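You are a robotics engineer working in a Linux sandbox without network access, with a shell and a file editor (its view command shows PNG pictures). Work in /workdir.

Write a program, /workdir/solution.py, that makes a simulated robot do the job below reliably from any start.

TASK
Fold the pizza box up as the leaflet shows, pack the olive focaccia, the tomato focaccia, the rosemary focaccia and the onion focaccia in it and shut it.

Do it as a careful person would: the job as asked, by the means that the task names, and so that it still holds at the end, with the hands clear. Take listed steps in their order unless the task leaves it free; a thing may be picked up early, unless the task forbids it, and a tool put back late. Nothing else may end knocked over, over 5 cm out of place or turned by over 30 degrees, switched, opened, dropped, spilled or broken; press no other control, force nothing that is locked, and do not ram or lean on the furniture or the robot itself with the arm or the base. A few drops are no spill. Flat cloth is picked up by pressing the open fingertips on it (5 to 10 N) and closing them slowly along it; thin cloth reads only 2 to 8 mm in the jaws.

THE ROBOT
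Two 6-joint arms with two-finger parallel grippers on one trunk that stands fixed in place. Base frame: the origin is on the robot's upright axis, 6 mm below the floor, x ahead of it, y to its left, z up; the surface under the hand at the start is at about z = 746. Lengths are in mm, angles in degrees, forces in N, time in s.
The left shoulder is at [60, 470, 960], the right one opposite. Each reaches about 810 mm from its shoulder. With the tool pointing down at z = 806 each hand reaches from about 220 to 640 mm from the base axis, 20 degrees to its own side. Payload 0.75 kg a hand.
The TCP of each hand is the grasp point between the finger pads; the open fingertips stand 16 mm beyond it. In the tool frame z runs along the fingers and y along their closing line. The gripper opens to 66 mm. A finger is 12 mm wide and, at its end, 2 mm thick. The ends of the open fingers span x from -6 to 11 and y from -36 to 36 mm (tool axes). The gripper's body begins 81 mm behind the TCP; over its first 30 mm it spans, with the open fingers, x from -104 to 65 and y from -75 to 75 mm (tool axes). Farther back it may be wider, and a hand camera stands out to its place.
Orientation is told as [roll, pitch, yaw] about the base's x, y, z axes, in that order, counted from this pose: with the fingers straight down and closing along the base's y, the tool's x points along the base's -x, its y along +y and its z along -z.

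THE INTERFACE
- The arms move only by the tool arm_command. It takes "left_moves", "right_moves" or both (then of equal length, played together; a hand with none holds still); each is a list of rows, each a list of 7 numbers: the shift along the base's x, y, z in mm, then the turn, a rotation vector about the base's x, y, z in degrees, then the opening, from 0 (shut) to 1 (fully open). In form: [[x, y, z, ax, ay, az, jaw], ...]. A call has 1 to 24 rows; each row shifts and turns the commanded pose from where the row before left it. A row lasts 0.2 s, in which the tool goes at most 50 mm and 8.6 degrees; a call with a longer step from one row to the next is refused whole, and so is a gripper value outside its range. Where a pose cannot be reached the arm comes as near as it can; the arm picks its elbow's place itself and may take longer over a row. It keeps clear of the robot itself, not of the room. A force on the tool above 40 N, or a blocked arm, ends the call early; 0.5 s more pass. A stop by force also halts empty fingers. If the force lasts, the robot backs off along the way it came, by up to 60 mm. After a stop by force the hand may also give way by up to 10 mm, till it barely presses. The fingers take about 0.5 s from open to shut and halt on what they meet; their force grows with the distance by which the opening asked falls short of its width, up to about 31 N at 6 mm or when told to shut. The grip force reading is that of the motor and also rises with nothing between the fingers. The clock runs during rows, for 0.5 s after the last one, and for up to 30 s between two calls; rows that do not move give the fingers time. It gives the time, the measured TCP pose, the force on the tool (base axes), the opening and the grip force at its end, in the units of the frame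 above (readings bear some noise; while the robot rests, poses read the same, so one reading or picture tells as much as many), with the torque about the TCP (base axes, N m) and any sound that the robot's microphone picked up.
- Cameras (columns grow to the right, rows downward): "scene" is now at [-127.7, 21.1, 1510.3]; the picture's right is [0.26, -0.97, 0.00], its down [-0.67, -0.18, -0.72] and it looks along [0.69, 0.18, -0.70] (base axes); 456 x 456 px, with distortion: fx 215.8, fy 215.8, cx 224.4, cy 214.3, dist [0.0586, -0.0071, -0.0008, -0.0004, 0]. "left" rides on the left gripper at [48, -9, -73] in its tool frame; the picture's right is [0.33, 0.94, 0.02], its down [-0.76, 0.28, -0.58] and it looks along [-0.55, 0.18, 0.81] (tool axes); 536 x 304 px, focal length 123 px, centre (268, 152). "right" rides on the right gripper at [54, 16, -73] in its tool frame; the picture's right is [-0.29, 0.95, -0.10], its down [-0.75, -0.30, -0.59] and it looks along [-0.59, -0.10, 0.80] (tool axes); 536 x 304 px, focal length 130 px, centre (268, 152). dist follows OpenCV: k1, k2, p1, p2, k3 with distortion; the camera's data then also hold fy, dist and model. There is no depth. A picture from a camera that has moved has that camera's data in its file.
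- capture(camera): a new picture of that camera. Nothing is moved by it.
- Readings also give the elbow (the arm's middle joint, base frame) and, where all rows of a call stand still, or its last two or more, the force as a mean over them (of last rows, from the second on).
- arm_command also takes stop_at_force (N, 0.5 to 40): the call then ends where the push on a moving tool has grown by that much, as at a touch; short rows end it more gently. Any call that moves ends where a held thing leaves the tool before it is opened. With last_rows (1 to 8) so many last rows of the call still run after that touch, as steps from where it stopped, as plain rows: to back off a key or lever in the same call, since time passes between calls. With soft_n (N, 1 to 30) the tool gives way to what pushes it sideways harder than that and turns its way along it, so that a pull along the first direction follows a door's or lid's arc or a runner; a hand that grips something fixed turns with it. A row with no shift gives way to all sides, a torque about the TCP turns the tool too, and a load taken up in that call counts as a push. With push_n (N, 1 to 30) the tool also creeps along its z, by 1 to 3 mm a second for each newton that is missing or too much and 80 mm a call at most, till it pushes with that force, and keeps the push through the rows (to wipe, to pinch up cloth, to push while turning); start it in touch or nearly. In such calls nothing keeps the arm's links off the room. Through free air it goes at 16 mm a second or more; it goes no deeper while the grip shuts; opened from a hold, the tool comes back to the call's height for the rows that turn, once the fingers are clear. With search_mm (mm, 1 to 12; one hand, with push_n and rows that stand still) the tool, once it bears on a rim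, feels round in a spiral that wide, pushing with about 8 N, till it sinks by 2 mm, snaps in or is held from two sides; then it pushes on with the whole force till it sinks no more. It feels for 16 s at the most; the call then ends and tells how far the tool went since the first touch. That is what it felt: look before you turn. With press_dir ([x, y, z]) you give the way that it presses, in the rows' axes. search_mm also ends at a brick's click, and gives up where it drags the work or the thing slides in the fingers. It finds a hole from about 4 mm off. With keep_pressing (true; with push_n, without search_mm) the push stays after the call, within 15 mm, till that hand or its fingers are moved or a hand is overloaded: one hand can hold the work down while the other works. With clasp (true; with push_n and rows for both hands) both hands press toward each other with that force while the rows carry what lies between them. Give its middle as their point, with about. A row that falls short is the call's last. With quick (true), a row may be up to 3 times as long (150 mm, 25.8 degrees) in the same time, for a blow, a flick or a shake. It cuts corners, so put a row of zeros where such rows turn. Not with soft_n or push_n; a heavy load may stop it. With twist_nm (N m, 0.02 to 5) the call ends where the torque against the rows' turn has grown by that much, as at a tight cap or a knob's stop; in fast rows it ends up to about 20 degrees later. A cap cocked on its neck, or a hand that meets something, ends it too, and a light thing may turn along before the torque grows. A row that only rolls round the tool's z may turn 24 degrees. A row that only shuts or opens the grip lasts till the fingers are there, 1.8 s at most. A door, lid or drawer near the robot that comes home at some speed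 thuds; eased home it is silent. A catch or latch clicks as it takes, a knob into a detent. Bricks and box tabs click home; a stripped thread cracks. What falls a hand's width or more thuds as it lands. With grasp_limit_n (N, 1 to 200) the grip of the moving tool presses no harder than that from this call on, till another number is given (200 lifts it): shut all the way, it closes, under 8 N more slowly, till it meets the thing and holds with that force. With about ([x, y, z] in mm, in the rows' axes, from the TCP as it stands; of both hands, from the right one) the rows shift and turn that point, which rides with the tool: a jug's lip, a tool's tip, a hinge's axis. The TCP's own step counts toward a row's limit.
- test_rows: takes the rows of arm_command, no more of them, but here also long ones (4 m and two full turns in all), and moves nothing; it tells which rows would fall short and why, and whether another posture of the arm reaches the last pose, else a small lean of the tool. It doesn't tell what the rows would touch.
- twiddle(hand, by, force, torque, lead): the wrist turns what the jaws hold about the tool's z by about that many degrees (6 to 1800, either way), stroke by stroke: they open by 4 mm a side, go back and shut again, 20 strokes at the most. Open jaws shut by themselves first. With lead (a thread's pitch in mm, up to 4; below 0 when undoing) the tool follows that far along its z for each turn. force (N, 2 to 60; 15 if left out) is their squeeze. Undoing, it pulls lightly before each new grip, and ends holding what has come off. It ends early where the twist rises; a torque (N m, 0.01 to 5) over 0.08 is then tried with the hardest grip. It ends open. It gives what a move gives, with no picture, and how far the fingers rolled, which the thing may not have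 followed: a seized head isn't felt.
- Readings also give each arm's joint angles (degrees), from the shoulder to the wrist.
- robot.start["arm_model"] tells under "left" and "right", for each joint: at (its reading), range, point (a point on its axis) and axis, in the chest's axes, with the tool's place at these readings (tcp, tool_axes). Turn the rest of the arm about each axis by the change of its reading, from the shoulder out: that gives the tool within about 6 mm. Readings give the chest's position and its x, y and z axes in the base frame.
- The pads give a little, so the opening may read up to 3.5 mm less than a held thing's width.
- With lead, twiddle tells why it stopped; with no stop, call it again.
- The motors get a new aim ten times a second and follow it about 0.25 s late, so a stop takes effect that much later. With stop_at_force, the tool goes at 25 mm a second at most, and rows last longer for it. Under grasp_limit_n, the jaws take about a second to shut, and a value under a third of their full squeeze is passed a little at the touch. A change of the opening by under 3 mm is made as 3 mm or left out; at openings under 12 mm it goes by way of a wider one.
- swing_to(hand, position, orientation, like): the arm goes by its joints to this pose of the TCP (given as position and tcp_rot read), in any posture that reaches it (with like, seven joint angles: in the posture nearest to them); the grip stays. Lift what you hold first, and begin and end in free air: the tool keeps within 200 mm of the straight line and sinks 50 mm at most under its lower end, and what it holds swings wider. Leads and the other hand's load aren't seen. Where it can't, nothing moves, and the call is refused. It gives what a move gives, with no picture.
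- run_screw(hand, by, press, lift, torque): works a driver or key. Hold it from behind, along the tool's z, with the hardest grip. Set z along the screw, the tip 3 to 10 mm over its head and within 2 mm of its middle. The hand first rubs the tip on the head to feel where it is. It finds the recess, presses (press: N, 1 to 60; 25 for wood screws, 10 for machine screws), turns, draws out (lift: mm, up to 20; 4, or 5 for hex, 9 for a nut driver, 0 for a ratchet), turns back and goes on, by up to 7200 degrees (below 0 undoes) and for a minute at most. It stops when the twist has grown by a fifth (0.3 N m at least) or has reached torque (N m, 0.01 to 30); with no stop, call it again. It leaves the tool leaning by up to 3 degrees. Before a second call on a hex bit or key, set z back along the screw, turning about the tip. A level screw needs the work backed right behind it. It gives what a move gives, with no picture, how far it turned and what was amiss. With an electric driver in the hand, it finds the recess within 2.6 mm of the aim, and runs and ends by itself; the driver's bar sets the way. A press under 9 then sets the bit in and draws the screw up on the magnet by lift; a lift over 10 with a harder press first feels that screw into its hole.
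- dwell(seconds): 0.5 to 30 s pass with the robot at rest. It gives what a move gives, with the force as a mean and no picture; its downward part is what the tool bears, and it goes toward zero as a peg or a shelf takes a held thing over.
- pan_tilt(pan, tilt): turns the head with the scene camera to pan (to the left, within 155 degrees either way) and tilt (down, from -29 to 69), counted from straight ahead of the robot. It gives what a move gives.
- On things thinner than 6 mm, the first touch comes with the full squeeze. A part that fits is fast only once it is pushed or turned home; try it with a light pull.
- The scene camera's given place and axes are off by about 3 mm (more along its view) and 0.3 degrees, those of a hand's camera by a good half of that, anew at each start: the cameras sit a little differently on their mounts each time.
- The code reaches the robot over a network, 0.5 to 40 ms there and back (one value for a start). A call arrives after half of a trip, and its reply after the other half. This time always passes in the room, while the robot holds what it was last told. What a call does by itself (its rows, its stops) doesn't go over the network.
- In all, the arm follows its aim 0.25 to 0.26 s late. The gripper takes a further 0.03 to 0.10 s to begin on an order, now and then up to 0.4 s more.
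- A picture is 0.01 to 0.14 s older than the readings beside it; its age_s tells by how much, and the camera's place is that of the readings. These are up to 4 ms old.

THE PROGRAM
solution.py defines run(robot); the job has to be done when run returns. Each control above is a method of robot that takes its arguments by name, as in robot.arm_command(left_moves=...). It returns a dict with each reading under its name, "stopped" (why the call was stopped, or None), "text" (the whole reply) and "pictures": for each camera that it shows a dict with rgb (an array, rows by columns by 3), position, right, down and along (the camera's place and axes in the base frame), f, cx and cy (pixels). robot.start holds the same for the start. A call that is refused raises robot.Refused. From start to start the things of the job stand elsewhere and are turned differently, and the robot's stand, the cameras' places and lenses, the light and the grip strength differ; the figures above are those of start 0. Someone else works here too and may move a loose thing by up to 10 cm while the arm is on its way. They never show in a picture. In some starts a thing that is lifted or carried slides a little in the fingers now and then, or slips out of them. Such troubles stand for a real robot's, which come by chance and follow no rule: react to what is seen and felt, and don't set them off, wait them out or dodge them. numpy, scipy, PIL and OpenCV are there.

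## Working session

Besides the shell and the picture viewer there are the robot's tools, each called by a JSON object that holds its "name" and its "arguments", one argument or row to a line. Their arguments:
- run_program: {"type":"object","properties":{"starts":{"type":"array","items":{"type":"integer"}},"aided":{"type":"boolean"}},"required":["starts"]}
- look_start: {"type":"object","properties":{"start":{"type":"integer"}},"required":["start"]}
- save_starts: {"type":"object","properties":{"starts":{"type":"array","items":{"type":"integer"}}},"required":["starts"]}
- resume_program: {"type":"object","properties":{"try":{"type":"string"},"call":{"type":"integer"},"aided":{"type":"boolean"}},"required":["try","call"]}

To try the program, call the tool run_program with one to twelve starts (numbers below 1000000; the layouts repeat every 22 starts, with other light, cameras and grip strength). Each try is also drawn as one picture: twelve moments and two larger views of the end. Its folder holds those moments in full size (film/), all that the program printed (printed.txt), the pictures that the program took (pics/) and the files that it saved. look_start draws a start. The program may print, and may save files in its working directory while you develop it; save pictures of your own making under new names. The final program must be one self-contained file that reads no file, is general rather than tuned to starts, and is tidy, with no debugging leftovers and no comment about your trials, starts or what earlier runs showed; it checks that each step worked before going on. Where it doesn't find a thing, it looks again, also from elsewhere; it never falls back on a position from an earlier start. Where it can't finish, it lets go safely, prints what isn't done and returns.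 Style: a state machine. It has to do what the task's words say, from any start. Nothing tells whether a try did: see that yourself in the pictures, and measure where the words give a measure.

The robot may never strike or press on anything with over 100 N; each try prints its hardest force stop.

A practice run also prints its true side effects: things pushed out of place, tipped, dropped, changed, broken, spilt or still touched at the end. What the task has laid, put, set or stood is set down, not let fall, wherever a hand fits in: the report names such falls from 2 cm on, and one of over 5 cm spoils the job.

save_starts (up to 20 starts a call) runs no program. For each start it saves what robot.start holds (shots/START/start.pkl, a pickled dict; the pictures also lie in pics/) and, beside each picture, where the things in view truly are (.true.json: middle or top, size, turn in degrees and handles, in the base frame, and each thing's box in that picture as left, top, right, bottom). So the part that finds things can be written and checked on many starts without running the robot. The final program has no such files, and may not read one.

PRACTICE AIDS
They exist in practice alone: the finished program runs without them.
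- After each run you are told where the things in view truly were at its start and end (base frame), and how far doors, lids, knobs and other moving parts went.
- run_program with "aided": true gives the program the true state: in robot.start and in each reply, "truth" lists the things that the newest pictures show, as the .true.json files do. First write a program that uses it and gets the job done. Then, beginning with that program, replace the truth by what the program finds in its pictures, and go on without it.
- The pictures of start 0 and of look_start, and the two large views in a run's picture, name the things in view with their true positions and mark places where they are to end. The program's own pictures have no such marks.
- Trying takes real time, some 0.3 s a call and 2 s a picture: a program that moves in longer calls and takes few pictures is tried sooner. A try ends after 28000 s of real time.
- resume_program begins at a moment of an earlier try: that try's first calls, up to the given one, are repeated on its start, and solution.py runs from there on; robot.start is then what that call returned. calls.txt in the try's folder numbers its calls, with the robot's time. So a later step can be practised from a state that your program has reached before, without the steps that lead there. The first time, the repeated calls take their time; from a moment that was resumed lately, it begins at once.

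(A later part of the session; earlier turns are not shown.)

```bash
cd /workdir && cat src/h_plan.py src/i_worker.py src/x_dev.py
```

```text
# ---------------------------------------------------------------- the leaflet's steps and where to do them

Step = collections.namedtuple("Step", "name skill part result")
STEPS = [
    *[Step(f"raising the {end} side", "fold_side", f"{end} side", {f"{end} side": 83}) for end in ENDS],
    *[Step(f"folding in the {end} front ear", "fold_front_ear", f"{end} front ear", {f"{end} front ear": 85}) for end in ENDS],
    Step("creasing the front wall", "crease_front", None, {"front": 36}),
    Step("bending up the inner wall", "hook_inner", None, {"front": 17, "top": 65}),
    Step("rolling the front wall over", "roll_inner", None,
         {"front": 90, "top": 85, "inner": 95, **{f"{end} {part}": 90 for end in ENDS for part in ("side", "front ear")}}),
    *[Step(f"folding in the {end} back ear", "fold_back_ear", f"{end} back ear", {f"{end} back ear": 93}) for end in ENDS],
    Step("raising the back wall", "raise_back", None, {"back": 39}),
    *[Step(f"folding in the {end} wing", "fold_wing", f"{end} wing", {f"{end} wing": 99}) for end in ENDS],
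    Step("folding in the flap", "fold_flap", None, {"flap": 69, "back": 33}),
    Step("packing the focaccias", "pack", None, {}),
    Step("shutting the lid", "shut_lid", None, {"back": 88, "lid": 92, "flap": 87}),
]
PLACES = np.array([frame(rz(yaw), [x, y, 0]) for x in range(300, 451, 10) for y in range(0, 271, 10) for yaw in range(-30, 25, 6)])
SHIFT_COST = 50.0


def pressing(hand, *spots):
    """Ways for shut fingers to press on points of the box."""
    return hand, 0.0, [[tip_at(spot, attitude(-55 * SIDE[hand], lean, -55 * SIDE[hand])) for spot in spots] for lean in (5, 20, 35)]


def reaches(box, step):
    """The reaches that a step needs, each as a hand, its opening and several ways to do it, given by their poses."""
    part = step.part
    holding = "right", 0.6, [[front_grip(box, lean)] for lean in GRIP_LEANS]
    if step.skill == "fold_side":
        crease, out = PANELS[part].crease, PANELS[part].out
        poses = [prying_pose(box, part, crease + 60 * out)] + [side_stroke(box, part, crease, a)[0] for a in (60, 152)]
        return [("left", 1.0, [poses]), pressing("right", -25 * out - 45 * EY)]
    if step.skill == "fold_front_ear":
        end = np.sign(PANELS[part].crease[0])
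        return [pressing("left", (85 * end, 25, 0)), pressing("right", (122 * end, -120, 20), (82 * end, -40, 20))]
    if step.skill == "crease_front":
        return [("left", 1.0, [[tipping_stroke(box, end, a)[0] for a in (0, 72)] for end in (1, -1)]), pressing("right", (0, -99, 0))]
    if step.skill == "hook_inner":
        return [("left", 0.0, [[pinning_pose(box, 14), drawn_back(pinning_pose(box, 45), 55)]]),
                ("right", 0.0, [[hooking_stroke(box, lean, *at)[0] for at in ((35, 32), (14, 136))] for lean in GRIP_LEANS])]
    if step.skill == "roll_inner":
        return [pressing("left", (0, 35, 0)),
                ("right", 1.0, [[frame(p=-18 * EY) @ rolling_stroke(box, lean, box.angle["front"])[0],
                                 rolling_stroke(box, lean, 85, 235)[0]] for lean in GRIP_LEANS])]
    if step.skill == "fold_back_ear":
        end = np.sign(PANELS[part].crease[0])
        return [holding, pressing("left", (122 * end, 120, 20), (85 * end, 40, 20))]
    if step.skill == "raise_back":
        return [holding, ("left", 1.0, [[frame(p=45 * EY) @ drawn_back(raising_pose(box, 8), 45), raising_pose(box, 103)]])]
    if step.skill == "fold_wing":
        poses = [drawn_back(twisting_pose(box, part, a), d) for a, d in ((0, 70), (0, 0), (124, 0), (72, 70))]
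        return [holding, ("left", 1.0, [poses + [drawn_back(flattening_pose(box, part, 30, 14), 90), flattening_pose(box, part, 41, 63)]])]
    if step.skill == "fold_flap":
        return [holding, ("left", 1.0, [[drawn_back(twisting_pose(box, "flap", a), d) for a, d in ((0, 70), (124, 0), (72, 70))]])]
    if step.skill == "pack":
        return [("right", 0.8, [[piece_grip(slot_pose(box, slot), pitch)] for pitch in slot_pitches(slot)]) for slot in SLOTS[::2]]
    return [("left", 1.0, [[closing_stroke(box, slope)[0] for slope in (28, 90, 180)]]),
            ("right", 1.0, [[fence_pose(box, -101.5, -43, 46, 52), fence_pose(box, -20, -108, 40), fence_pose(box, -20, -70, 62)]])]


def awkwardness(room, hand, T, jaw=1.0):
    return unease(hand, T, jaw) + 1.5 * excess(14 - room.gap(hull(hand, T, jaw)))


def place_costs(room, number, places):
    """How ill each of the places of the box suits a step."""
    step, places = STEPS[number], raised(places, room.level + CARD / 2)
    box = Box(np.eye(4), {name: angle for done in STEPS[:number] for name, angle in done.result.items()})
    costs = [awkwardness(room, hand, places[:, None, None] @ np.array(ways), jaw).max(2).min(1) for hand, jaw, ways in reaches(box, step)]
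    rim = box.balls()[::2, :3]
    points = apply(places, rim)
    costs.append(1.5 * excess(18 - room.gap(np.insert(points, 3, 0, -1))))
    costs.append(excess(np.where(rim[:, 2] > 8, BODY_FRONT + 25, BODY_FRONT - 35) - points[..., 0]).max(1))
    feet = [(x, y, 0) for x in (-90, 90) for y in (-80, 80)] + ([180 * PANELS[step.part].out] if step.skill == "fold_side" else [])
    costs.append(excess(-room.inland[cell_of(apply(places, feet))]).max(1))
    return (np.array(costs) ** 3).sum(0) / 50 + 20 * places[:, 1, 0] ** 2


class Planner:
    """Chooses the places for the box so that the steps are easy and it is seldom shifted."""

    def __init__(self, room):
        self.room = room
        self.costs = functools.cache(lambda number: place_costs(room, number, PLACES))

    def better_place(self, number, pose):
        """Where to shift the box before a step, or None if it can stay."""
        here, ahead = raised(pose, -pose[2, 3])[None], 0.0
        for later in range(len(STEPS) - 1, number - 1, -1):
            total = np.r_[self.costs(later), place_costs(self.room, later, here)] + ahead
            ahead = np.minimum(total, total[:-1].min() + SHIFT_COST)
        return raised(PLACES[total[:-1].argmin()], pose[2, 3]) if total[-1] > ahead[-1] else None


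# ---------------------------------------------------------------- getting about and looking

def attitudes(hand, place):
    """Ways for a tool to point down at a place, and their small costs for being unusual."""
    out = atan2d(*(place - shoulder(hand))[1::-1])
    leans = [(0, 0)] + list(itertools.product((12, 24, 35), (-70, -35, 0, 35, 70)))
    yaw, lean, toward = np.array([(yaw, *lean) for yaw in range(-120, 121, 30) for lean in leans], float).T
    return attitude(out + yaw, lean, out + toward), lean / 8 + abs(yaw) / 60 + abs(toward) / 30


class Worker:
    """Moves the hands through the room and looks at the things in it."""

    def __init__(self, robot):
        self.robot, self.arms = robot, Arms(robot)
        self.mounts = dict.fromkeys(("scene", *SIDE), np.eye(4))
        self.box = Box(frame(p=[380, 120, 745]))
        self.room = None
        self.busy = set()

    def other_arm(self, hand):
        return self.arms[OTHER[hand]].balls()

    def crowding(self, hand, poses, jaw, avoid):
        """How awkward poses are, and how near they come to the room and to some balls."""
        return awkwardness(self.room, hand, poses, jaw) + excess(35 - gap(hull(hand, poses, jaw), avoid))

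    def easiest(self, hand, options, poses_for):
        return min(options, key=lambda option: awkwardness(self.room, hand, np.array(poses_for(option))).max() // 3)

    def route(self, hand, pose, below=0.0):
        """A path to a pose over the tops of the box and the other things, with room for a load below the fingertips."""
        start = self.arms[hand].goal
        way = forward(hand, np.linspace(joints_for(hand, start), joints_for(hand, pose), 11))
        bow = np.sin(np.linspace(0, np.pi, len(way)))[:, None] * [-0.3, SIDE[hand], 0]
        detours = np.array(list(itertools.product(range(0, 260, 20), (0, 60, 120))))
        paths = np.array([frame(p=aside * bow + excess(min(start[2, 3], pose[2, 3]) + lift - way[:, 2:3, 3]) * EZ) @ way
                          for lift, aside in detours])
        balls = hull(hand, paths[:, 1:-1]) - [0, 0, below, 0]
        near = np.minimum(gap(balls, self.box.balls()), (balls[..., 2] - balls[..., 3]).min(-1) - self.box.pose[2, 3])
        near = np.minimum(near, gap(balls, self.other_arm(hand)) - 15)
        near = np.minimum(near, self.room.gap(balls)) if self.room else near
        costs = (3 * excess(20 - near) + unease(hand, paths[:, 1:-1])).max(1) + detours.sum(1) / 30
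        return [*paths[costs.argmin()], pose]

    def travel(self, hand, pose, jaw=None, below=0.0, within=4.0):
        if OTHER[hand] not in self.busy and gap(hull(hand, raised(pose, np.array([[0], [90]]))), self.other_arm(hand)).min() < 50:
            self.park(OTHER[hand])
        self.arms.reach(hand, *self.route(hand, pose, below), within=within, jaw=jaw, push=ZERO)

    def park(self, *hands):
        poses = {h: frame(attitude(-25 * SIDE[h]), [310, 400 * SIDE[h], self.box.pose[2, 3] + 220]) for h in hands}
        self.arms.play({h: self.arms.steps(h, self.route(h, pose), push=ZERO) for h, pose in poses.items()})

    def shoot(self, camera):
        picture = self.robot.capture(camera=camera)["pictures"][camera]
        shot = Shot(camera, picture, self.arms.arm.get(camera), self.box.pose[2, 3])
        shot.pose = shot.pose @ self.mounts[camera]
        note('shot', shot=shot)
        return shot

    def lookout(self, hand):
        """A pose from which a hand's camera overlooks the box."""
        s, yaw = SIDE[hand], atan2d(*self.box.pose[1::-1, 0])
        target = apply(self.box.pose, [0, 20 + 60 * s, 10])
        poses = [viewing_pose(target, attitude(yaw, lean, yaw - s * toward), distance)
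                 for lean in (28, 36, 44, 52) for toward in (60, 80) for distance in (300 + 20 * s, 350)]
        return self.easiest(hand, poses, lambda pose: [pose])

    def overhead(self, target, distance):
        """A pose from which the right camera looks down on a target."""
        out = atan2d(*(target - shoulder("right"))[1::-1])
        return self.easiest("right", [viewing_pose(target, attitude(out, lean, out), distance) for lean in (4, 10, 16, 22, 28)], lambda pose: [pose])

    def varied_views(self, hand, count=9):
        """Poses that show the box to a hand's camera in postures as unlike as can be."""
        poses = []
        for spot in itertools.product((-90, 90), (-130, 50, 230)):
            target = apply(self.box.pose, [*spot, 0])
            out = atan2d(*(target - shoulder(hand))[1::-1])
            poses += [viewing_pose(target, attitude(out + yaw, lean, out + toward), distance) for yaw, lean, toward, distance in
                      itertools.product(range(-120, 121, 40), (8, 32, 55), (-70, 0, 70), (190, 270))]
        poses = np.array(poses)
        balls, q = hull(hand, poses), joints_for(hand, poses)
        good = ((self.crowding(hand, poses, 1, self.other_arm(hand)) < 12) & (np.abs(q[:, 3:] - [0, 65, 0]) < [95, 47, 130]).all(1)
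                & (self.room.gap(balls) > 45) & ((balls[..., 2] - balls[..., 3]).min(-1) > self.box.pose[2, 3] + 55))
        poses, q = poses[good], q[good]
        unlike, chosen = cdist(q, q, "seuclidean"), [0]
        for _ in range(count):
            chosen.append(unlike[chosen].min(0).argmax())
        return poses[sorted(chosen[1:], key=lambda n: q[n, 5])]

    def calibrate(self, scene):
        """Finds the zero errors of the joints and the mounts of the cameras from many views of the flat blank."""
        shots, start = [scene], self.box.pose
        for hand in SIDE:
            for pose in self.varied_views(hand):
                self.travel(hand, pose, below=25, within=20)
                shots.append(self.shoot(hand))
            self.park(hand)

        def model(x):
            errors = dict(zip(SIDE, x[10:].reshape(2, 2, 6)))
            poses = [forward(s.camera, s.q + errors[s.camera][0]) @ s.mount @ nudged(errors[s.camera][1]) for s in shots[1:]]
            return Box(start @ frame(rz(x[3]), x[:3])), [scene.told @ nudged(x[4:10])] + poses

        spread = np.array([10, 10, 7, 3] + [3, 3, 5, 0.3, 0.3, 0.3] + 2 * ([2] * 6 + [1.7] * 3 + [0.2] * 3))
        x, misses = adjust(model, spread, shots, (22, 14, 8, 5, 3, 2))
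        note('calibrated', x=x, misses=misses)
        if np.percentile(np.abs(np.concatenate(misses)), 70) > 0.9:
            raise Trouble("the views of the blank do not agree")
        self.box, self.mounts["scene"] = model(x)[0], nudged(x[4:10])
        for hand, (zero, mount) in zip(SIDE, x[10:].reshape(2, 2, 6)):
            self.arms[hand].zero, self.mounts[hand] = zero, nudged(mount)
            self.arms[hand].goal = forward(hand, self.arms[hand].aim + zero)

    def survey(self):
        """Finds the blank and the things round it and calibrates the arms."""
        self.arms.anchor(*SIDE)
        self.park(*SIDE)
        scene = self.shoot("scene")
        self.box, score = search_table(scene, self.box, range(-180, 180, 4))
        if score < 0.4:
            raise Trouble("the flat blank was not found")
        self.room = Room(scene, self.box, self.arms.balls())
        self.calibrate(scene)
        self.room = Room(scene, self.box, self.arms.balls())
        self.room.furnish(self.pieces_near(self.room.board_centre()))

    def pieces_near(self, centre, span=260, distance=230):
        self.travel("right", self.overhead(centre, distance), 1)
        return [pose for _, pose in find_pieces(self.shoot("right"), centre, span)[:4]]

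    def look(self, aside=True):
        """Measures the place and the folds of the box, from the lookouts of the hands that are free."""
        free = [h for h in SIDE if aside and h not in self.busy]
        for hand in free:
            self.arms.move(hand, *self.route(hand, self.lookout(hand)), jaw=1, push=ZERO)
        shots = [self.shoot(camera) for camera in self.mounts]
        note('look', shots=shots)
import pickle
np.set_printoptions(precision=0,suppress=True,linewidth=200)
SH={'front wall':'front','wall top':'top','inner wall':'inner','left front ear':'near front ear','right front ear':'far front ear','left side':'near side','right side':'far side','back wall':'back','left back ear':'near back ear','right back ear':'far back ear','lid':'lid','left lid wing':'near wing','right lid wing':'far wing','lid flap':'flap'}
def short(k): return ''.join(w[0] for w in k.split()) if ' ' in k else k
PIV={'front':(0,-81.5),'near side':(-101.5,0),'far side':(101.5,0),'back':(0,81.5)}
class Spy:
    def __init__(s,r):
        s.r=r;s.start=r.start;s.Refused=r.Refused;s.last=r.start;s.truth=[];s.log=[];s.n=0;s.things={};s.angles={};s.pose=None;s.tr(r.start);s.said={}
    def tr(s,o):
        if 'truth' not in o: return
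        s.truth=o['truth'];s.angles.update({SH[t['name'][10:]]:t['now'] for t in s.truth if 'now' in t})
        T={t['name']:t for t in s.truth};s.things.update(T)
        if 'pizza box' not in T: return
        b=T['pizza box'];A=[(0,0)];B=[b['centre'][:2]];s.tilt=b['tilt']
        for n,t in T.items():
            k=SH.get(n[10:])
            if k in PIV: A.append(PIV[k]);B.append(t['pivot'][:2])
        A=np.array(A);B=np.array(B);a=A-A.mean(0);c=B-B.mean(0)
        s.yaw=y=atan2d((a[:,0]*c[:,1]-a[:,1]*c[:,0]).sum(),(a*c).sum()) if len(A)>2 else b['yaw']
        s.pose=frame(rz(y),[*(B.mean(0)-rz(y)[:2,:2]@A.mean(0)),b['centre'][2]-.3])
        if 'pizza box lid' in T and 'pizza box back wall' not in T:
            p=apply(inverse(s.pose),T['pizza box lid']['pivot']);s.angles['back']=atan2d(p[2],p[1]-81.5)
            p=apply(inverse(s.pose),T['pizza box lid']['centre']);l=s.angles['lid'];s.angles['back']=atan2d(p[2],p[1]-81.5)-atan2d(76.4*sind(l),48.2+76.4*cosd(l))
    def __getattr__(s,n):
        def f(**kw):
            o=getattr(s.r,n)(**kw);s.n+=1
            if 'left_position' in o: s.last=o
            s.tr(o)
            for k,v in o.items():
                if not any(w in k for w in('left_','right_','chest','head','allow','truth','pictures','text','taken','so far')) and k not in('t','stopped'): say(f'   !! {s.n} {k} {v}')
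            s.log.append((n,kw,{k:v for k,v in o.items() if k!='text'},s.last,s.pose,dict(s.angles)));return o
        return f
    def state(s):
        ch={k:v for k,v in s.angles.items() if abs(v-s.said.get(k,0))>=1};s.said.update(ch)
        return (f"{s.pose[:2,3]}y{s.yaw:.0f}"+(f" tilt{s.tilt:.0f} " if s.tilt>.5 else ' ') if s.pose is not None else '')+' '.join(f'{short(k)}={v:.0f}' for k,v in sorted(ch.items()))
LOUD=[0];QUIET=[0];PEEK=[0];AID=[1];DETAIL=[];LOOKS=[];SHOTS={};OFF=[np.eye(4)]
def say(t,loud=0):
    t=' '.join(t.replace('. ',' ').replace('.]',']').split()).replace('[ ','[');DETAIL.append(t)
    if loud or LOUD[0]: print(t)
def food(): return {n[:2]:(OFF[0]@frame(rz(t['yaw']),t['centre']),t) for n,t in S.things.items() if n.endswith('focaccia') and 'goal' not in n}
def note(tag,h=None,peek=0,**k):
    t=''
    if peek and PEEK[0]: S.capture(camera=OTHER[h]);S.capture(camera='scene') if PEEK[0]>1 else 0
    if tag is not None and not isinstance(tag,str): tag=str(tag)
    if tag=='shot': k['shot'].n=S.n;SHOTS[S.n]=dict(pose=k['shot'].pose,robot=J.arms.balls(),food=food(),level=J.box.pose[2,3]);return
    if tag=='calibrated':
        x=k['x'];B=J.box.pose@frame(rz(x[3]),x[:3])
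        if S.pose is not None: OFF[0]=B@inverse(S.pose);t=f'off{B[:3,3]-S.pose[:3,3]}'
        say(f"#{S.n} CAL {t} L{x[10:16]} R{x[22:28]} {np.percentile(np.abs(np.concatenate(k['misses'])),70):.2f}",1);return
    if tag=='look':
        true=Box(OFF[0]@S.pose,S.angles) if S.pose is not None else None
        LOOKS.append(dict(n=[s.n for s in k['shots']],expect=(J.box.pose,J.box.angle),true=true and (true.pose,true.angle),tilt=getattr(S,'tilt',0),busy=set(J.busy),step=J.number))
        if AID[0]: true.pose[2,3]=J.box.pose[2,3];J.box=true
        return
    if tag=='piece':
        P=k.pop('piece');F=min(food().values(),key=lambda f:np.linalg.norm(f[0][:3,3]-P[:3,3]))[0];D=inverse(F)@P;t=f'err{D[:3,3]} {wrap(atan2d(D[1,0],D[0,0]),180):.0f}'
        if AID[0]: P[:2,:]=F[:2,:]
    if k.pop('food',0):
        for n,(F,tr) in food().items():
            D=inverse(J.box.pose)@F
            if abs(D[1,3])<120: t+=f" {n}{D[:3,3]}{wrap(atan2d(D[1,0],D[0,0])-90,180):.0f}"+(f"t{tr['tilt']}" if tr['tilt'] else '')
    if h:
        a=J.arms[h];B=inverse(J.box.pose);t+=f'{h[0]}{apply(B,a.tip())} off{apply(B,a.tip())-apply(B@a.goal,TIP)} F{B[:3,:3]@a.force} w{a.width:.0f}'
    t+=''.join(f' {a}={np.round(b,1)}' for a,b in k.items())
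    say(f'#{S.n} {tag} {t} {S.state()}',tag[:2].isupper() and tag not in('GRASP','SET') and (not QUIET[0] or tag[:3]=='TRO'))
MARKS={}
def mark():
    MARKS[S.n]=pickle.dumps(dict(arms={h:A[h].__dict__ for h in SIDE},box=(J.box.pose,J.box.angle),off=OFF[0],angles=S.angles,things=S.things,pose=S.pose,
        job={k:v for k,v in J.__dict__.items() if k not in('robot','arms','box','room','planner')},room={k:v for k,v in J.room.__dict__.items() if k not in('distance',)}))
RESUME=None
def run(robot):
    global S,A,J
    import zlib,base64
    S=Spy(robot);J=Folder(S);A=J.arms;J.number=0
    if RESUME:
        m=pickle.loads(zlib.decompress(base64.b85decode(RESUME[1])));S.n=RESUME[0];S.log=[None]*S.n
        for h in SIDE: A[h].__dict__.update(m['arms'][h])
        J.box=Box(*m['box']);OFF[0]=m['off'];S.angles=m['angles'];S.said=dict(S.angles);S.things=m['things'];S.pose=m['pose'];J.__dict__.update(m['job'])
        J.room=Room.__new__(Room);J.room.__dict__.update(m['room']);J.room.furnish(J.room.pieces)
    try: trial()
    except Trouble as e: S.capture(camera='scene');note('TROUBLE '+str(e)[:90])
    finally:
        if QUIET[0]: print([l for l in DETAIL if ' DID ' in l or ' CAL ' in l][-1:])
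        for l in S.log:
            for p in (l[2].get('pictures',{}) if l else {}).values(): p['rgb']=cv2.imencode('.png',p['rgb'])[1]
        pickle.dump(dict(log=S.log,looks=LOOKS,shots=SHOTS,marks={n:zlib.compress(m) for n,m in MARKS.items()}),open('log.pkl','wb'));open('detail.txt','w').write('\n'.join(DETAIL)+'\n')
def steps(last=99):
    if not J.room: J.survey();J.look()
    P=Planner(J.room)
    while J.number<min(last,len(STEPS)):
        st=STEPS[J.number]
        for i in range(3):
            A.wait(.5);mark();T=P.better_place(J.number,J.box.pose)
            if T is None or i==2: break
            J.shift(T);J.look();note(f'PUT {T[:2,3]}{atan2d(T[1,0],T[0,0]):.0f}')
        n=S.n;getattr(J,st.skill)(st.part);J.box=J.box.folded(st.result);J.look();S.said.update(dict.fromkeys(st.result,999));note(f'DID {J.number} {st.skill} @{n}')
        if any(J.box.angle[k]<v-20 for k,v in st.result.items() if k not in('top','inner')): return
        J.number+=1
    A.wait(.5);mark()
```

```bash
cd /workdir && sed -n 1,240p src/j_skills.py
```

```text
# ---------------------------------------------------------------- working the card

class Folder(Worker):
    """Holds, shifts, folds, packs and shuts the box."""

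    def land(self, hand, pose, jaw, clear=60.0):
        """Comes down on a surface expected at pose; returns the force reading from before the touch."""
        arms, arm = self.arms, self.arms[hand]
        self.travel(hand, raised(pose, clear), jaw)
        self.busy.add(hand)
        arms.reach(hand, raised(pose, 16), speed=18)
        idle, lag = arm.force, arm.tip()[2] - apply(arm.goal, TIP)[2]
        for drop in (19, 5, 5, 5):
            arms.nudge(hand, -drop * EZ, speed=4)
            if arm.tip()[2] - apply(arm.goal, TIP)[2] - max(lag, 0) > 3:
                note('landed', hand, dz=arm.tip()[2] - apply(pose, TIP)[2])
                return idle
        raise Trouble(f"the {hand} hand found nothing under it")

    def pressing_pose(self, hand, spots, avoid, places=()):
        """The easiest way to put the shut fingertips on one of the spots of the box and to stay there as it goes to places."""
        spots = np.array([[*spot, CARD / 2] for spot in spots])
        walls = self.box.balls()
        walls = walls[walls[:, 2] > self.box.pose[2, 3] + 12]
        options = []
        for rank, spot in enumerate(spots):
            R, costs = attitudes(hand, apply(self.box.pose, spot))
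            poses = np.array([tip_at(apply(place, spot), R) for place in (self.box.pose, *places)])
            costs += self.crowding(hand, poses, 0, avoid).max(0) + 2 * excess(14 - gap(hull(hand, poses[0], 0), walls)) + 3 * rank
            options.append((costs.min(), poses[0, costs.argmin()]))
        return min(options, key=lambda option: option[0])[1]

    def propping_pose(self, side, avoid):
        """The easiest way to press the left fingertips on the base so that their flank keeps a side from tipping in."""
        out = PANELS[side].out
        R, costs = attitudes("left", apply(self.box.pose, 85 * out))
        flanks = apply(frame(self.box.pose[:3, :3].T @ R), FINGERS)
        overhang = np.where(flanks[..., 2] < SIDE_HEIGHT - 2, flanks @ out, 0).max(1)
        poses = tip_at(apply(self.box.pose, (107 - overhang[:, None]) * out + 32 * EY + CARD / 2 * EZ), R)
        return poses[(costs + self.crowding("left", poses, 0, avoid) + 4 * excess(abs(overhang - 30) - 13)).argmin()]

    def hold(self, hand, pose, force):
        """Presses the box on the table."""
        arms, idle = self.arms, self.land(hand, pose, 0, 70)
        arms.move(hand, raised(arms[hand].pose, -1), push=-force * EZ)
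        arms.bear(hand, -force * EZ, idle)
        note('held', hand)

    def let_go(self, *hands, up=70.0):
        arms = self.arms
        arms.play({h: arms.steps(h, [raised(arms[h].pose, height) for height in (2, up)], push=ZERO, speed=12) for h in hands})
        self.busy -= set(hands)

    def shifting_path(self, target):
        """Places of the box on its way to a target, round the things in between."""
        shares = np.linspace(0, 1, 9)
        straight = np.array([blend(self.box.pose, target, s) for s in shares])
        bows = np.array(list(itertools.product((0, -25, -50, -80, 25), (0, 25, 50, -25), [0])))
        paths = frame(p=bows[:, None] * np.sin(np.pi * shares)[:, None]) @ straight
        rims = apply(paths, apply(inverse(self.box.pose), self.box.balls()[:, :3]))
        cramp = excess(15 - self.room.gap(np.insert(rims, 3, 0, -1))) + excess(BODY_FRONT + 10 - rims[..., 0].min(-1))
        return paths[(cramp.sum(1) + np.linalg.norm(bows, axis=1) / 8).argmin(), 1:]

    def drag(self, target):
        """Slides the flat blank over the table with a fingertip of each hand on it."""
        arms = self.arms
        spots = {"right": [(0, -110), (-50, -110), (-50, -160)], "left": [(0, 190), (0, 240), (-50, 200), (50, 240)]}
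        for hand in spots:
            avoid = self.other_arm(hand)[:None if self.busy else 0]
            self.land(hand, self.pressing_pose(hand, spots[hand], avoid, [target]), 0, 70)
            arms.move(hand, raised(arms[hand].pose, -5), push=-4 * EZ)
        path = self.shifting_path(target)
        for _ in range(2):
            tracks = {h: apply(path @ inverse(self.box.pose) @ arms[h].goal, TIP) for h in SIDE}
            far = max(np.linalg.norm(np.diff([arms[h].tip(), *track], axis=0), axis=1).sum() for h, track in tracks.items())
            shares, knots = np.linspace(0, 1, int(far / 9) + 3)[1:], np.linspace(0, 1, len(path) + 1)
            arms.play({h: [(tip_at(place, arms[h].goal[:3, :3]), 0.0, arms[h].push) for place in
                           interp1d(knots, [apply(arms[h].goal, TIP), *track], axis=0)(shares)] for h, track in tracks.items()})
            if len(path) > 1:
                self.box = Box(target, self.box.angle)
                self.look(aside=False)
                path = target[None]
        self.box = Box(target, self.box.angle)
        self.let_go(*SIDE)

    def hold_front(self):
        """Takes the finished front wall between the right fingers."""
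        if "right" not in self.busy:
            grip = self.easiest("right", [front_grip(self.box, lean) for lean in GRIP_LEANS], lambda pose: [pose])
            self.travel("right", drawn_back(grip, 55), 0.6)
            self.busy.add("right")
            self.arms.reach("right", grip, speed=15)
            self.arms.move("right", jaw=0)
            if not 5 < self.arms["right"].width < 14:
                raise Trouble("the front wall is not between the fingers")
            self.arms.move("right", push=-8 * EZ)

    def release_front(self):
        if "right" in self.busy:
            self.arms.move("right", self.arms["right"].pose, jaw=0.5, push=ZERO)
            self.let_go("right")

    def slide(self, target):
        """Slides the box over the table by a standing side."""
        arms, box, path = self.arms, self.box, self.shifting_path(target)
        options = []
        for hand, (name, end), along, pitch, flip in itertools.product(SIDE, ENDS.items(), (-35, 0, 35), (0, 15, 30), (0, 180)):
            if box.angle[f"{name} side"] > 60:
                grip = side_grip(box, end, along, -SIDE[hand] * pitch) @ frame(rz(flip))
                cost = awkwardness(self.room, hand, np.array([grip, target @ inverse(box.pose) @ grip])).max()
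                options.append((cost + pitch / 15 + abs(along) / 30 + abs(joints_for(hand, grip)[5]) / 60, hand, grip))
        _, hand, grip = min(options, key=lambda option: option[0])
        self.travel(hand, raised(grip, 50), 0.7)
        self.busy.add(hand)
        arms.reach(hand, grip, speed=15)
        arms.move(hand, jaw=0)
        note('side grip', hand, cost=_)
        arms.reach(hand, *path @ inverse(box.pose) @ arms[hand].pose, speed=12)
        self.box = Box(target, box.angle)
        arms.move(hand, jaw=0.6)
        self.let_go(hand)

    def shift(self, target):
        """Moves the box by whatever gives the best hold."""
        if "right" in self.busy:
            self.arms.reach("right", *self.shifting_path(target) @ inverse(self.box.pose) @ self.arms["right"].pose, push=ZERO, speed=10)
            self.arms.move("right", push=-8 * EZ)
            self.box = Box(target, self.box.angle)
        elif self.box.angle["far side"] > 60:
            self.slide(target)
        else:
            self.drag(target)

    def pry(self, name, top=50):
        """Presses a pad against the edge of a flat side and takes it up by friction, so that it stays off the table.

        Returns the crease as it was felt, and the angle reached."""
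        arms, box, arm, holder = self.arms, self.box, self.arms["left"], self.arms["right"]
        out, crease, length = PANELS[name].out, PANELS[name].crease + 5 * EY, SIDE_HEIGHT
        lifting = 156 * CREASE_MOMENT / length
        squeeze, held = 3 * lifting, holder.push

        def felt():
            return apply(inverse(box.pose), arm.tip(prying_tool(name)[1]))

        def go(place, push, speed=3):
            arms.play({"left": arms.steps("left", [prying_pose(box, name, place)], push=box.way(push), speed=speed),
                       "right": arms.steps("right", [], push=held + box.way(-0.7 * (push @ out) * out))})

        self.land("left", prying_pose(box, name, crease + (length + 10) * out - CARD / 2 * EZ), 1)
        crease[2] = felt()[2]
        go(crease + (length - 2) * out - EZ, -3 * out - EZ, 2)
        crease[:2] = (felt() - length * out)[:2]
        note('edge', 'left', crease=crease)
        anchor = holder.tip()
        go(crease + length * out - EZ, -squeeze * out)
        lead, radius, reached = 1.5, length, 0.0
        for angle in np.array([0.15, 0.4, 0.7, 1]) * top:
            ray, across = out * cosd(angle) + EZ * sind(angle), EZ * cosd(angle) - out * sind(angle)
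            go(crease + radius * ray + lead * across, lifting * min(1, angle / 16) * across - squeeze * ray, length / 16)
            off = felt() - crease
            note(f'pry {angle:.0f} {off@ray-length:.0f},{off@across:.0f}', 'left')
            if np.hypot(off @ out, off[2]) < length - 14 or box.way(ray) @ arm.force < 0.3 * squeeze:
                break
            reached = atan2d(off[2], off @ out)
            lead, radius = np.clip(lead - 0.6 * off @ across, -3, 8), min(radius, off @ ray + 3)
        go(crease + (length + 12) * out + (off[2] + 8) * EZ, ZERO, 7)
        return crease + CARD / 2 * EZ + (holder.tip() - anchor) @ box.way(out) * out, reached

    def fold_side(self, name, over=152):
        arms, box, out = self.arms, self.box, PANELS[name].out
        work = sweep("left", [side_stroke(box, name, PANELS[name].crease, a)[0] for a in (46, 90, over)])
        self.hold("right", self.pressing_pose("right", [(-45 * out[0], -30), (-25 * out[0], -45), (0, -60)], work), 27)
        crease, start = PANELS[name].crease + 5 * EY, box.angle[name] - 3
        if start < 12:
            crease, reached = self.pry(name)
            note(f'reached {reached:.0f}', 'right')
            if reached < 28:
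                raise Trouble(f"the finger slipped off the {name}")
            start = 0.6 * reached - 8
        stroke = functools.partial(side_stroke, box, name, crease)
        outside = frame(p=box.way(12 * out)) @ stroke(start)[0]
        if "left" not in self.busy:
            self.travel("left", raised(outside, 60), 1)
            self.busy.add("left")
        arms.move("left", outside, speed=8)
        angles = [start] + [a for a in (50, 70, 90, 112, 134, over, over) if a > start]
        for _ in arms.follow("left", [[stroke(t) for t in (a, (a + b) / 2, b)] for a, b in zip(angles, angles[1:])]):
            note(_, 'left')
        arms.wait(3)
        back = [stroke(t)[0] for t in (over, 120, 100, 82, 66)]
        arms.move("left", *back, raised(back[-1], 25), push=ZERO, speed=7)
        self.let_go(*SIDE)

    def ear_stroke(self, hand, name):
        """Maps the angle of an ear to the easiest pose of the hand that pushes it."""
        avoid = self.other_arm(hand)[:None if OTHER[hand] in self.busy else 0]
        options, costs = attitudes(hand, apply(self.box.pose, PANELS[name].crease))
        poses = np.array([[ear_pose(self.box, name, R, *at) for at in ((0, 14), (90, 0), (155, 0))] for R in options])
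        return functools.partial(ear_pose, self.box, name, options[(costs + self.crowding(hand, poses, 0, avoid).max(1)).argmin()])

    def fold_ear(self, hand, name, over):
        arms, pose_at, start = self.arms, self.ear_stroke(hand, name), self.box.angle[name]
        self.travel(hand, raised(pose_at(start, 14), 45), 0)
        self.busy.add(hand)
        arms.reach(hand, pose_at(start, 14), speed=15)
        arms.move(hand, *map(pose_at, np.linspace(start, over, 12)), speed=7)
        arms.settle(hand, tries=1)
        arms.wait(3)
        note('ear', hand, peek=1)
        arms.move(hand, *map(pose_at, np.linspace(over, 75, 6)), raised(pose_at(75), 45), speed=10)
        self.busy.remove(hand)

    def fold_front_ear(self, name):
        work = sweep("right", map(self.ear_stroke("right", name), (0, 60, 155)))
        self.hold("left", self.propping_pose(PANELS[name].parent, work), 19)
        self.fold_ear("right", name, 156)
        self.let_go("left")

    def fold_back_ear(self, name):
        self.hold_front()
        self.fold_ear("left", name, 168)

    def crease_front(self, _, top=72):
        arms = self.arms
        stroke = self.easiest("left", [functools.partial(tipping_stroke, self.box, end) for end in (1, -1)], lambda s: [s(0)[0], s(top)[0]])
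        self.hold("right", self.pressing_pose("right", [(0, -99)], sweep("left", [stroke(0)[0], stroke(top)[0]])), 19)
        self.travel("left", raised(stroke(0)[0], 50), 1)
        self.busy.add("left")
        arms.reach("left", stroke(0)[0], speed=15)
        arms.move("left", jaw=0, grasp_limit_n=18)
        note('grip', 'left')
        for _ in arms.follow("left", legs(stroke, np.linspace(0, top, 4)), 8, 4):
            note(_, 'left')
        arms.wait(2)
        note('top', 'right', peek=1)
        arms.move("right", arms["right"].pose, push=-6 * EZ)
        arms.move("left", *[stroke(a)[0] for a in np.linspace(top, 0.6 * top - 6, 4)], push=ZERO, speed=10)
```

```bash
cd /workdir && sed -n 240,460p src/j_skills.py; cat plan0.py off.py logs.py res.py det.py mont.py
```

```text
        arms.move("left", *[stroke(a)[0] for a in np.linspace(top, 0.6 * top - 6, 4)], push=ZERO, speed=10)
        self.let_go("right", up=30)
        arms.nudge("right", self.box.way([0, -60, 110]))
        arms.move("left", *[stroke(a)[0] for a in np.linspace(0.6 * top - 6, 0, 4)], speed=10)
        arms.move("left", jaw=1, grasp_limit_n=200)
        self.let_go("left")

    def hook_inner(self, _, low=10, top=135):
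        """Bends the top crease while the front wall is pinned down, so that no other crease gives way."""
        arms, box, front = self.arms, self.box, self.box.angle["front"]
        start = front + box.angle["top"] + box.angle["inner"]
        lean = self.easiest("right", GRIP_LEANS, lambda lean: [hooking_stroke(box, lean, low, slope)[0] for slope in (start, top)])
        stroke, behind = functools.partial(hooking_stroke, box, lean, low), hooking_stroke(box, lean, front, start - 3)[0]
        for hand, pose in (("right", behind), ("left", pinning_pose(box, front + 12))):
            self.travel(hand, drawn_back(pose, 55), 0)
            self.busy.add(hand)
            arms.reach(hand, pose, speed=15)
            note('ready', hand, peek=1)
        arms.play({"left": arms.steps("left", [pinning_pose(box, low)], push=box.way(-14 * ray_at(low + 90)), speed=3),
                   "right": arms.chain("right", [stroke(start + 18)], 3)})
        note('pinned', 'left', peek=1)
        for _, force in zip(arms.follow("right", legs(stroke, np.linspace(start + 18, top, 4)), most=6), (12, 12, 12)):
            note(_, 'right', peek=1)
            arms.move("left", push=box.way(-force * ray_at(low + 90)))
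            note('pin', 'left')
        arms.wait(3)
        note('hook', 'right', peek=1)
        arms.move("right", *[stroke(slope)[0] for slope in (110, 85, 65)], push=ZERO, speed=10)
        arms.play({h: arms.steps(h, [drawn_back(raised(arms[h].pose, 20), 55)], push=ZERO, speed=12) for h in SIDE})
        self.busy.clear()

    def roll_inner(self, _, upright=84):
        arms, box, start = self.arms, self.box, self.box.angle["front"]

        def before(lean):
            return frame(p=box.way([0, -18, 2])) @ rolling_stroke(box, lean, start)[0]

        lean = self.easiest("right", GRIP_LEANS, lambda lean: [before(lean), front_grip(box, lean, 22)])
        stroke = functools.partial(rolling_stroke, box, lean)
        work = sweep("right", [stroke(upright, slope)[0] for slope in (0, 235)])
        self.hold("left", self.pressing_pose("left", [(0, 35), (-30, 40), (0, 50)], work), 18)
        self.travel("right", drawn_back(before(lean), 60), 1)
        self.busy.add("right")
        arms.reach("right", before(lean), speed=15)
        for _ in arms.follow("right", legs(stroke, np.linspace(start, upright, 4)), most=6):
            note(_, 'right', peek=1)
        for slopes in ([122, 122, 150, 168, 182, 135], [135, 165, 186, 205, 222, 238]):
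            for _ in arms.follow("right", legs(functools.partial(stroke, upright), slopes), most=7):
                note(_, 'right', peek=1)
        self.latch_front(lean)
        arms.move("right", front_grip(box, lean), push=-4 * EZ)
        self.let_go("left")
        self.release_front()

    def latch_front(self, lean):
        """Squeezes the rolled wall while lifting its tabs over the base, then strokes them down into their slots."""
        arms, arm = self.arms, self.arms["right"]
        arms.sounds.clear()
        for _ in arms.follow("right", [[(front_grip(self.box, lean, 28, 0, height), 28 / OPENING, -4 * EZ)] for height in (13, 8)], 3, 7):
            note(_, 'right', peek=1)
        for rock in (3, -6, 10, -6, 12, -9):
            arms.move("right", front_grip(self.box, lean, min(arm.width, 20), rock, 8), jaw=0, push=ZERO, speed=3)
            note('rock', 'right', peek=1)
            if "click" in "".join(arms.sounds):
                return

    def raise_back(self, _):
        self.hold_front()
        arms, grip, pose_at = self.arms, self.arms["right"].goal, functools.partial(raising_pose, self.box)
        nod = about(turn(self.box.way(13 * EX)), apply(self.box.pose, PANELS["front"].crease))
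        self.travel("left", frame(p=self.box.way(45 * EY)) @ drawn_back(pose_at(8), 45), 1)
        self.busy.add("left")
        arms.move("right", nod @ grip, push=-3 * EZ, speed=3)
        note('nod', 'right', peek=1)
        arms.reach("left", pose_at(8), speed=15)
        arms.move("right", grip, push=-8 * EZ, speed=3)
        arms.move("left", *map(pose_at, np.linspace(8, 103, 12)), speed=18)
        arms.wait(2)
        note('up', 'left', peek=1)
        arms.move("left", *map(pose_at, np.linspace(103, 40, 8)), drawn_back(pose_at(40), 50), speed=18)
        self.busy.remove("left")

    def twist_rim(self, name, over=124):
        """Grips a wing or the flap and turns it over."""
        arms, start, grip = self.arms, self.box.angle[name], functools.partial(twisting_pose, self.box, name)
        self.travel("left", drawn_back(grip(start), 70), 1)
        arms.reach("left", grip(start), speed=20)
        arms.move("left", jaw=0)
        note('pinch', 'left')
        arms.move("left", *map(grip, np.linspace(start, over, 9)), speed=10)
        arms.wait(3)
        note('twisted', 'left', peek=1)
        arms.move("left", *map(grip, np.linspace(over, 72, 4)), speed=10)
        arms.move("left", jaw=0.3)
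        arms.move("left", drawn_back(grip(72), 70))

    def flatten_wing(self, name):
        """Squeezes a standing wing flat against the lid, so that it springs back only to upright."""
        arms, jaws = self.arms, functools.partial(flattening_pose, self.box, name)
        astride = jaws(30, 14, below=7)
        entry = [drawn_back(jaws(30, 14, below=below), back) for below, back in ((19, 100), (15, 65), (8, 35))]
        self.travel("left", entry[0], 1)
        arms.reach("left", *entry, astride, jaws(41, 30), speed=12)
        arms.move("left", jaws(41, 63), speed=6)
        marks = [(jaws(twist, inward, jaw), jaw, ZERO) for twist, inward, jaw in ((30, 59, 0.55), (10, 47, 0.1), (6, 46, 0))]
        arms.play({"left": arms.chain("left", marks, 4)})
        arms.wait(3)
        note('flat', 'left', peek=1)
        arms.move("left", jaws(20, 40), jaw=1, speed=8)
        arms.move("left", astride, *entry[::-1], speed=20)

    def fold_wing(self, name):
        self.hold_front()
        if self.box.angle[name] < 55:
            self.twist_rim(name)
            self.box = self.box.folded({name: 69})
        self.flatten_wing(name)

    def fold_flap(self, _):
        self.hold_front()
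        self.twist_rim("flap")

    def grips(self, piece, slot):
        """The easiest grip on a focaccia, and the pose that then sets it in its slot."""
        picks = [(piece_grip(piece @ frame(rz(end)), pitch, roll), pitch, abs(roll) / 1.5 + abs(pitch) / 10)
                 for end in (0, 180) for pitch in range(-15, 26, 5) for roll in (0, 6, -6, 12, -12)]
        poses, pitches, costs = map(np.array, zip(*picks))
        leans = np.array(slot_pitches(slot))
        drops = np.array([piece_grip(slot_pose(self.box, slot), lean) for lean in leans])
        total = (costs + unease("right", poses))[:, None] + unease("right", drops) + (pitches[:, None] - leans) ** 2 / 25
        pick, drop = np.unravel_index(total.argmin(), total.shape)
        note('grips', pitch=pitches[pick], lean=leans[drop], cost=total.min())
        return poses[pick], raised(drops[drop], 15 * abs(sind(pitches[pick] - leans[drop])))

    def pack_piece(self, piece, slot):
        arms, arm = self.arms, self.arms["right"]
        for _ in range(3):
            self.travel("right", raised(self.grips(piece, slot)[0], 85), 1)
            aimed = piece[:3, 3]
            seen = [pose for _, pose in find_pieces(self.shoot("right"), aimed, 130) if np.linalg.norm(pose[:3, 3] - aimed) < 25]
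            if not seen:
                raise Trouble("a focaccia is no longer where it was")
            piece = seen[0]
            note('piece', piece=piece)
            if np.linalg.norm(piece[:3, 3] - aimed) < 10:
                break
        grip, drop = self.grips(piece, slot)
        self.travel("right", raised(grip, 50), 0.92)
        self.busy.add("right")
        arms.reach("right", raised(grip, 26), speed=12)
        arms.reach("right", grip, speed=8)
        arms.move("right", jaw=0, grasp_limit_n=3.5)
        arms.wait(0.7)
        width = arm.width
        note('GRASP', 'right')
        if not 32 < width < 52:
            raise Trouble("the fingers did not close on a focaccia")
        arms.move("right", raised(grip, 70), speed=12)
        self.travel("right", raised(drop, 70), below=12)
        if arm.width < width - 6:
            raise Trouble("a focaccia slipped out of the fingers")
        arms.reach("right", raised(drop, 26), speed=12)
        arms.reach("right", drop, speed=6)
        note('SET', 'right')
        arms.move("right", jaw=(width + 9) / OPENING)
        arms.move("right", drawn_back(drop, 25), raised(drawn_back(drop, 25), 50), speed=10, grasp_limit_n=200)
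        self.busy.remove("right")

    def pack(self, _):
        self.release_front()
        for slot in SLOTS:
            self.pack_piece(self.pieces_near(self.room.board_centre())[0], slot)
            self.pieces_near(apply(self.box.pose, [0, 0, 12]), 200, 200)
            note('PACKED', food=1)

    def shut_lid(self, _):
        self.release_front()
        arms, box, start = self.arms, self.box, self.box.angle["back"] + self.box.angle["lid"] - 5
        fence, stroke = functools.partial(fence_pose, box), functools.partial(closing_stroke, box)

        def lead(slopes, speed):
            for _ in arms.follow("left", legs(stroke, slopes), speed, 4):
                note(_, 'left', peek=1)
                if np.linalg.norm(arms["left"].force) > 22:
                    raise Trouble("the lid is caught on its way")

        self.travel("right", fence(-101.5, -43, 85, 52), 0.4)
        self.busy.add("right")
        arms.reach("right", fence(-101.5, -43, 46, 52), speed=12)
        arms.move("right", fence(-101.5, -43, 43, 52))
        arms.move("right", jaw=0)
        arms.move("right", push=-12 * EZ)
        self.travel("left", drawn_back(stroke(start)[0], 55), 1)
        self.busy.add("left")
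        arms.reach("left", stroke(start)[0], speed=15)
        lead([start, 60, 90, 110, 124, 136], 10)
        arms.move("right", jaw=0.3, push=ZERO)
        arms.move("right", fence(-101.5, -80, 62, 52), fence(-90, -108, 62, 52), fence(-20, -105, 40), fence(-20, -93, 36), jaw=1, speed=15)
        lead([136, 148, 162], 5)
        arms.reach("right", fence(-20, -108, 44), fence(-20, -108, 74), fence(-20, -98, 73), speed=8)
        tuck = [[(fence(-20, y, z), 1.0, box.way(load * EY))] for y, z, load in ((-84, 68, 3), (-70, 62, 6), (-70, 62, 6))]
        for _ in arms.follow("right", tuck, 3, 6):
            note(_, 'right', peek=1)
        lead([162, 170], 4)
        arms.move("right", fence(-20, -100, 62), fence(-20, -100, 40), fence(-20, -92, 36), push=ZERO, speed=10)
        lead([170, 176, 181], 4)
        arms.move("left", push=box.way([0, -3, -16]))
        note('pressed', 'left', peek=1)
        arms.wait(5)
        self.let_go("left", up=110)
        arms.move("right", fence(-20, -105, 40))
        self.let_go("right")
from cam import *
import time,sys
exec(open('/workdir/off.py').read())
TP=pickle.load(open('/workdir/true_poses.pkl','rb'))
for s in map(int,sys.argv[1:]):
    st=start(s);c,y=TP[s];b=Box(frame(rz(np.degrees(y)),c));sh=Shot('scene',st['pictures']['scene'],None,c[2])
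    R=Room(sh,b,np.vstack([Arm(h,st).balls() for h in SIDE]))
    R.furnish([frame(rz(t['yaw']),t['centre']) for n,t in truth(s).items() if n.endswith('focaccia') and 'goal' not in n])
    P=Planner(R);T=b.pose;t=time.time();o=f'{s}:'
    for k in range(len(STEPS)):
        N=P.better_place(k,T)
        if N is not None: T=N;o+=f' ({T[0,3]:.0f},{T[1,3]:.0f},{atan2d(T[1,0],T[0,0]):.0f})'
        o+=f' {(50*place_costs(R,k,raised(T,-T[2,3])[None])[0])**(1/3):.0f}'
    print(o,f'[{time.time()-t:.0f}s]',flush=True)
import glob,numpy as np
exec(''.join(open(f).read() for f in sorted(glob.glob('/workdir/src/[a-w]_*.py')) if 'old' not in f))
np.set_printoptions(precision=0,suppress=True,linewidth=220)
import glob,pickle,cv2
def rundir(a): return sorted(glob.glob('/workdir/runs/*'))[-1] if a=='-' else sorted(glob.glob('/workdir/runs/'+(a.replace('_','_start') if '_' in a else a+'*')))[-1]
def load(a):
    d=pickle.load(open((a if a.startswith('/') else rundir(a))+'/log.pkl','rb'))
    for l in d['log']:
        for p in (l[2].get('pictures',{}) if l else {}).values(): p['rgb']=cv2.imdecode(p['rgb'],1)
    return d
"""res.py RUN N: appends the saved state at call N of a run to solution.py"""
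import logs,sys,pickle,base64
m=pickle.load(open(logs.rundir(sys.argv[1])+'/log.pkl','rb'))['marks'];n=int(sys.argv[2])
if n not in m: sys.exit(f'marks: {list(m)}')
open('/workdir/solution.py','a').write(f'\nRESUME=({n},{base64.b85encode(m[n])!r})\n')
import sys,logs,re
a,b=int(sys.argv[2]),int(sys.argv[3])
for l in open(logs.rundir(sys.argv[1])+'/detail.txt'):
    m=re.search(r'\d+',l)
    if m and a<=int(m[0])<=b and (len(sys.argv)<5 or re.search(sys.argv[4],l)): print(l,end='')
import sys,pickle,glob,numpy as np,cv2
from PIL import Image
import logs;d=sys.argv[1];L=logs.load(d)['log'];W=eval('np.r_[%s]'%sys.argv[2]);ims=[]
for i,l in enumerate(L):
    if l and l[0]=='capture' and i+1 in W and (len(sys.argv)<4 or l[1]['camera'][0] in sys.argv[3]):
        c=l[1]['camera'];im=l[2]['pictures'][c]['rgb']
        if c=='scene':
            from cam import proj
            u,v=proj(l[2]['pictures'][c],[380,150,790])[0].astype(int);im=cv2.resize(im[v-51:v+51,max(0,u-90):u+90],(536,304),interpolation=cv2.INTER_CUBIC)
        else: im=im[::-1,::-1]
        im=(255*(im/255.)**.8).astype('uint8').copy();cv2.putText(im,f'#{i+1} {c}',(4,296),0,.55,(255,255,0),2);ims.append(im)
print(d,len(ims));ims+=[ims[0]*0]*(-len(ims)%3)
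Image.fromarray(np.vstack([np.hstack(ims[i:i+3]) for i in range(0,len(ims),3)])).save('/workdir/pics/m.png')
```

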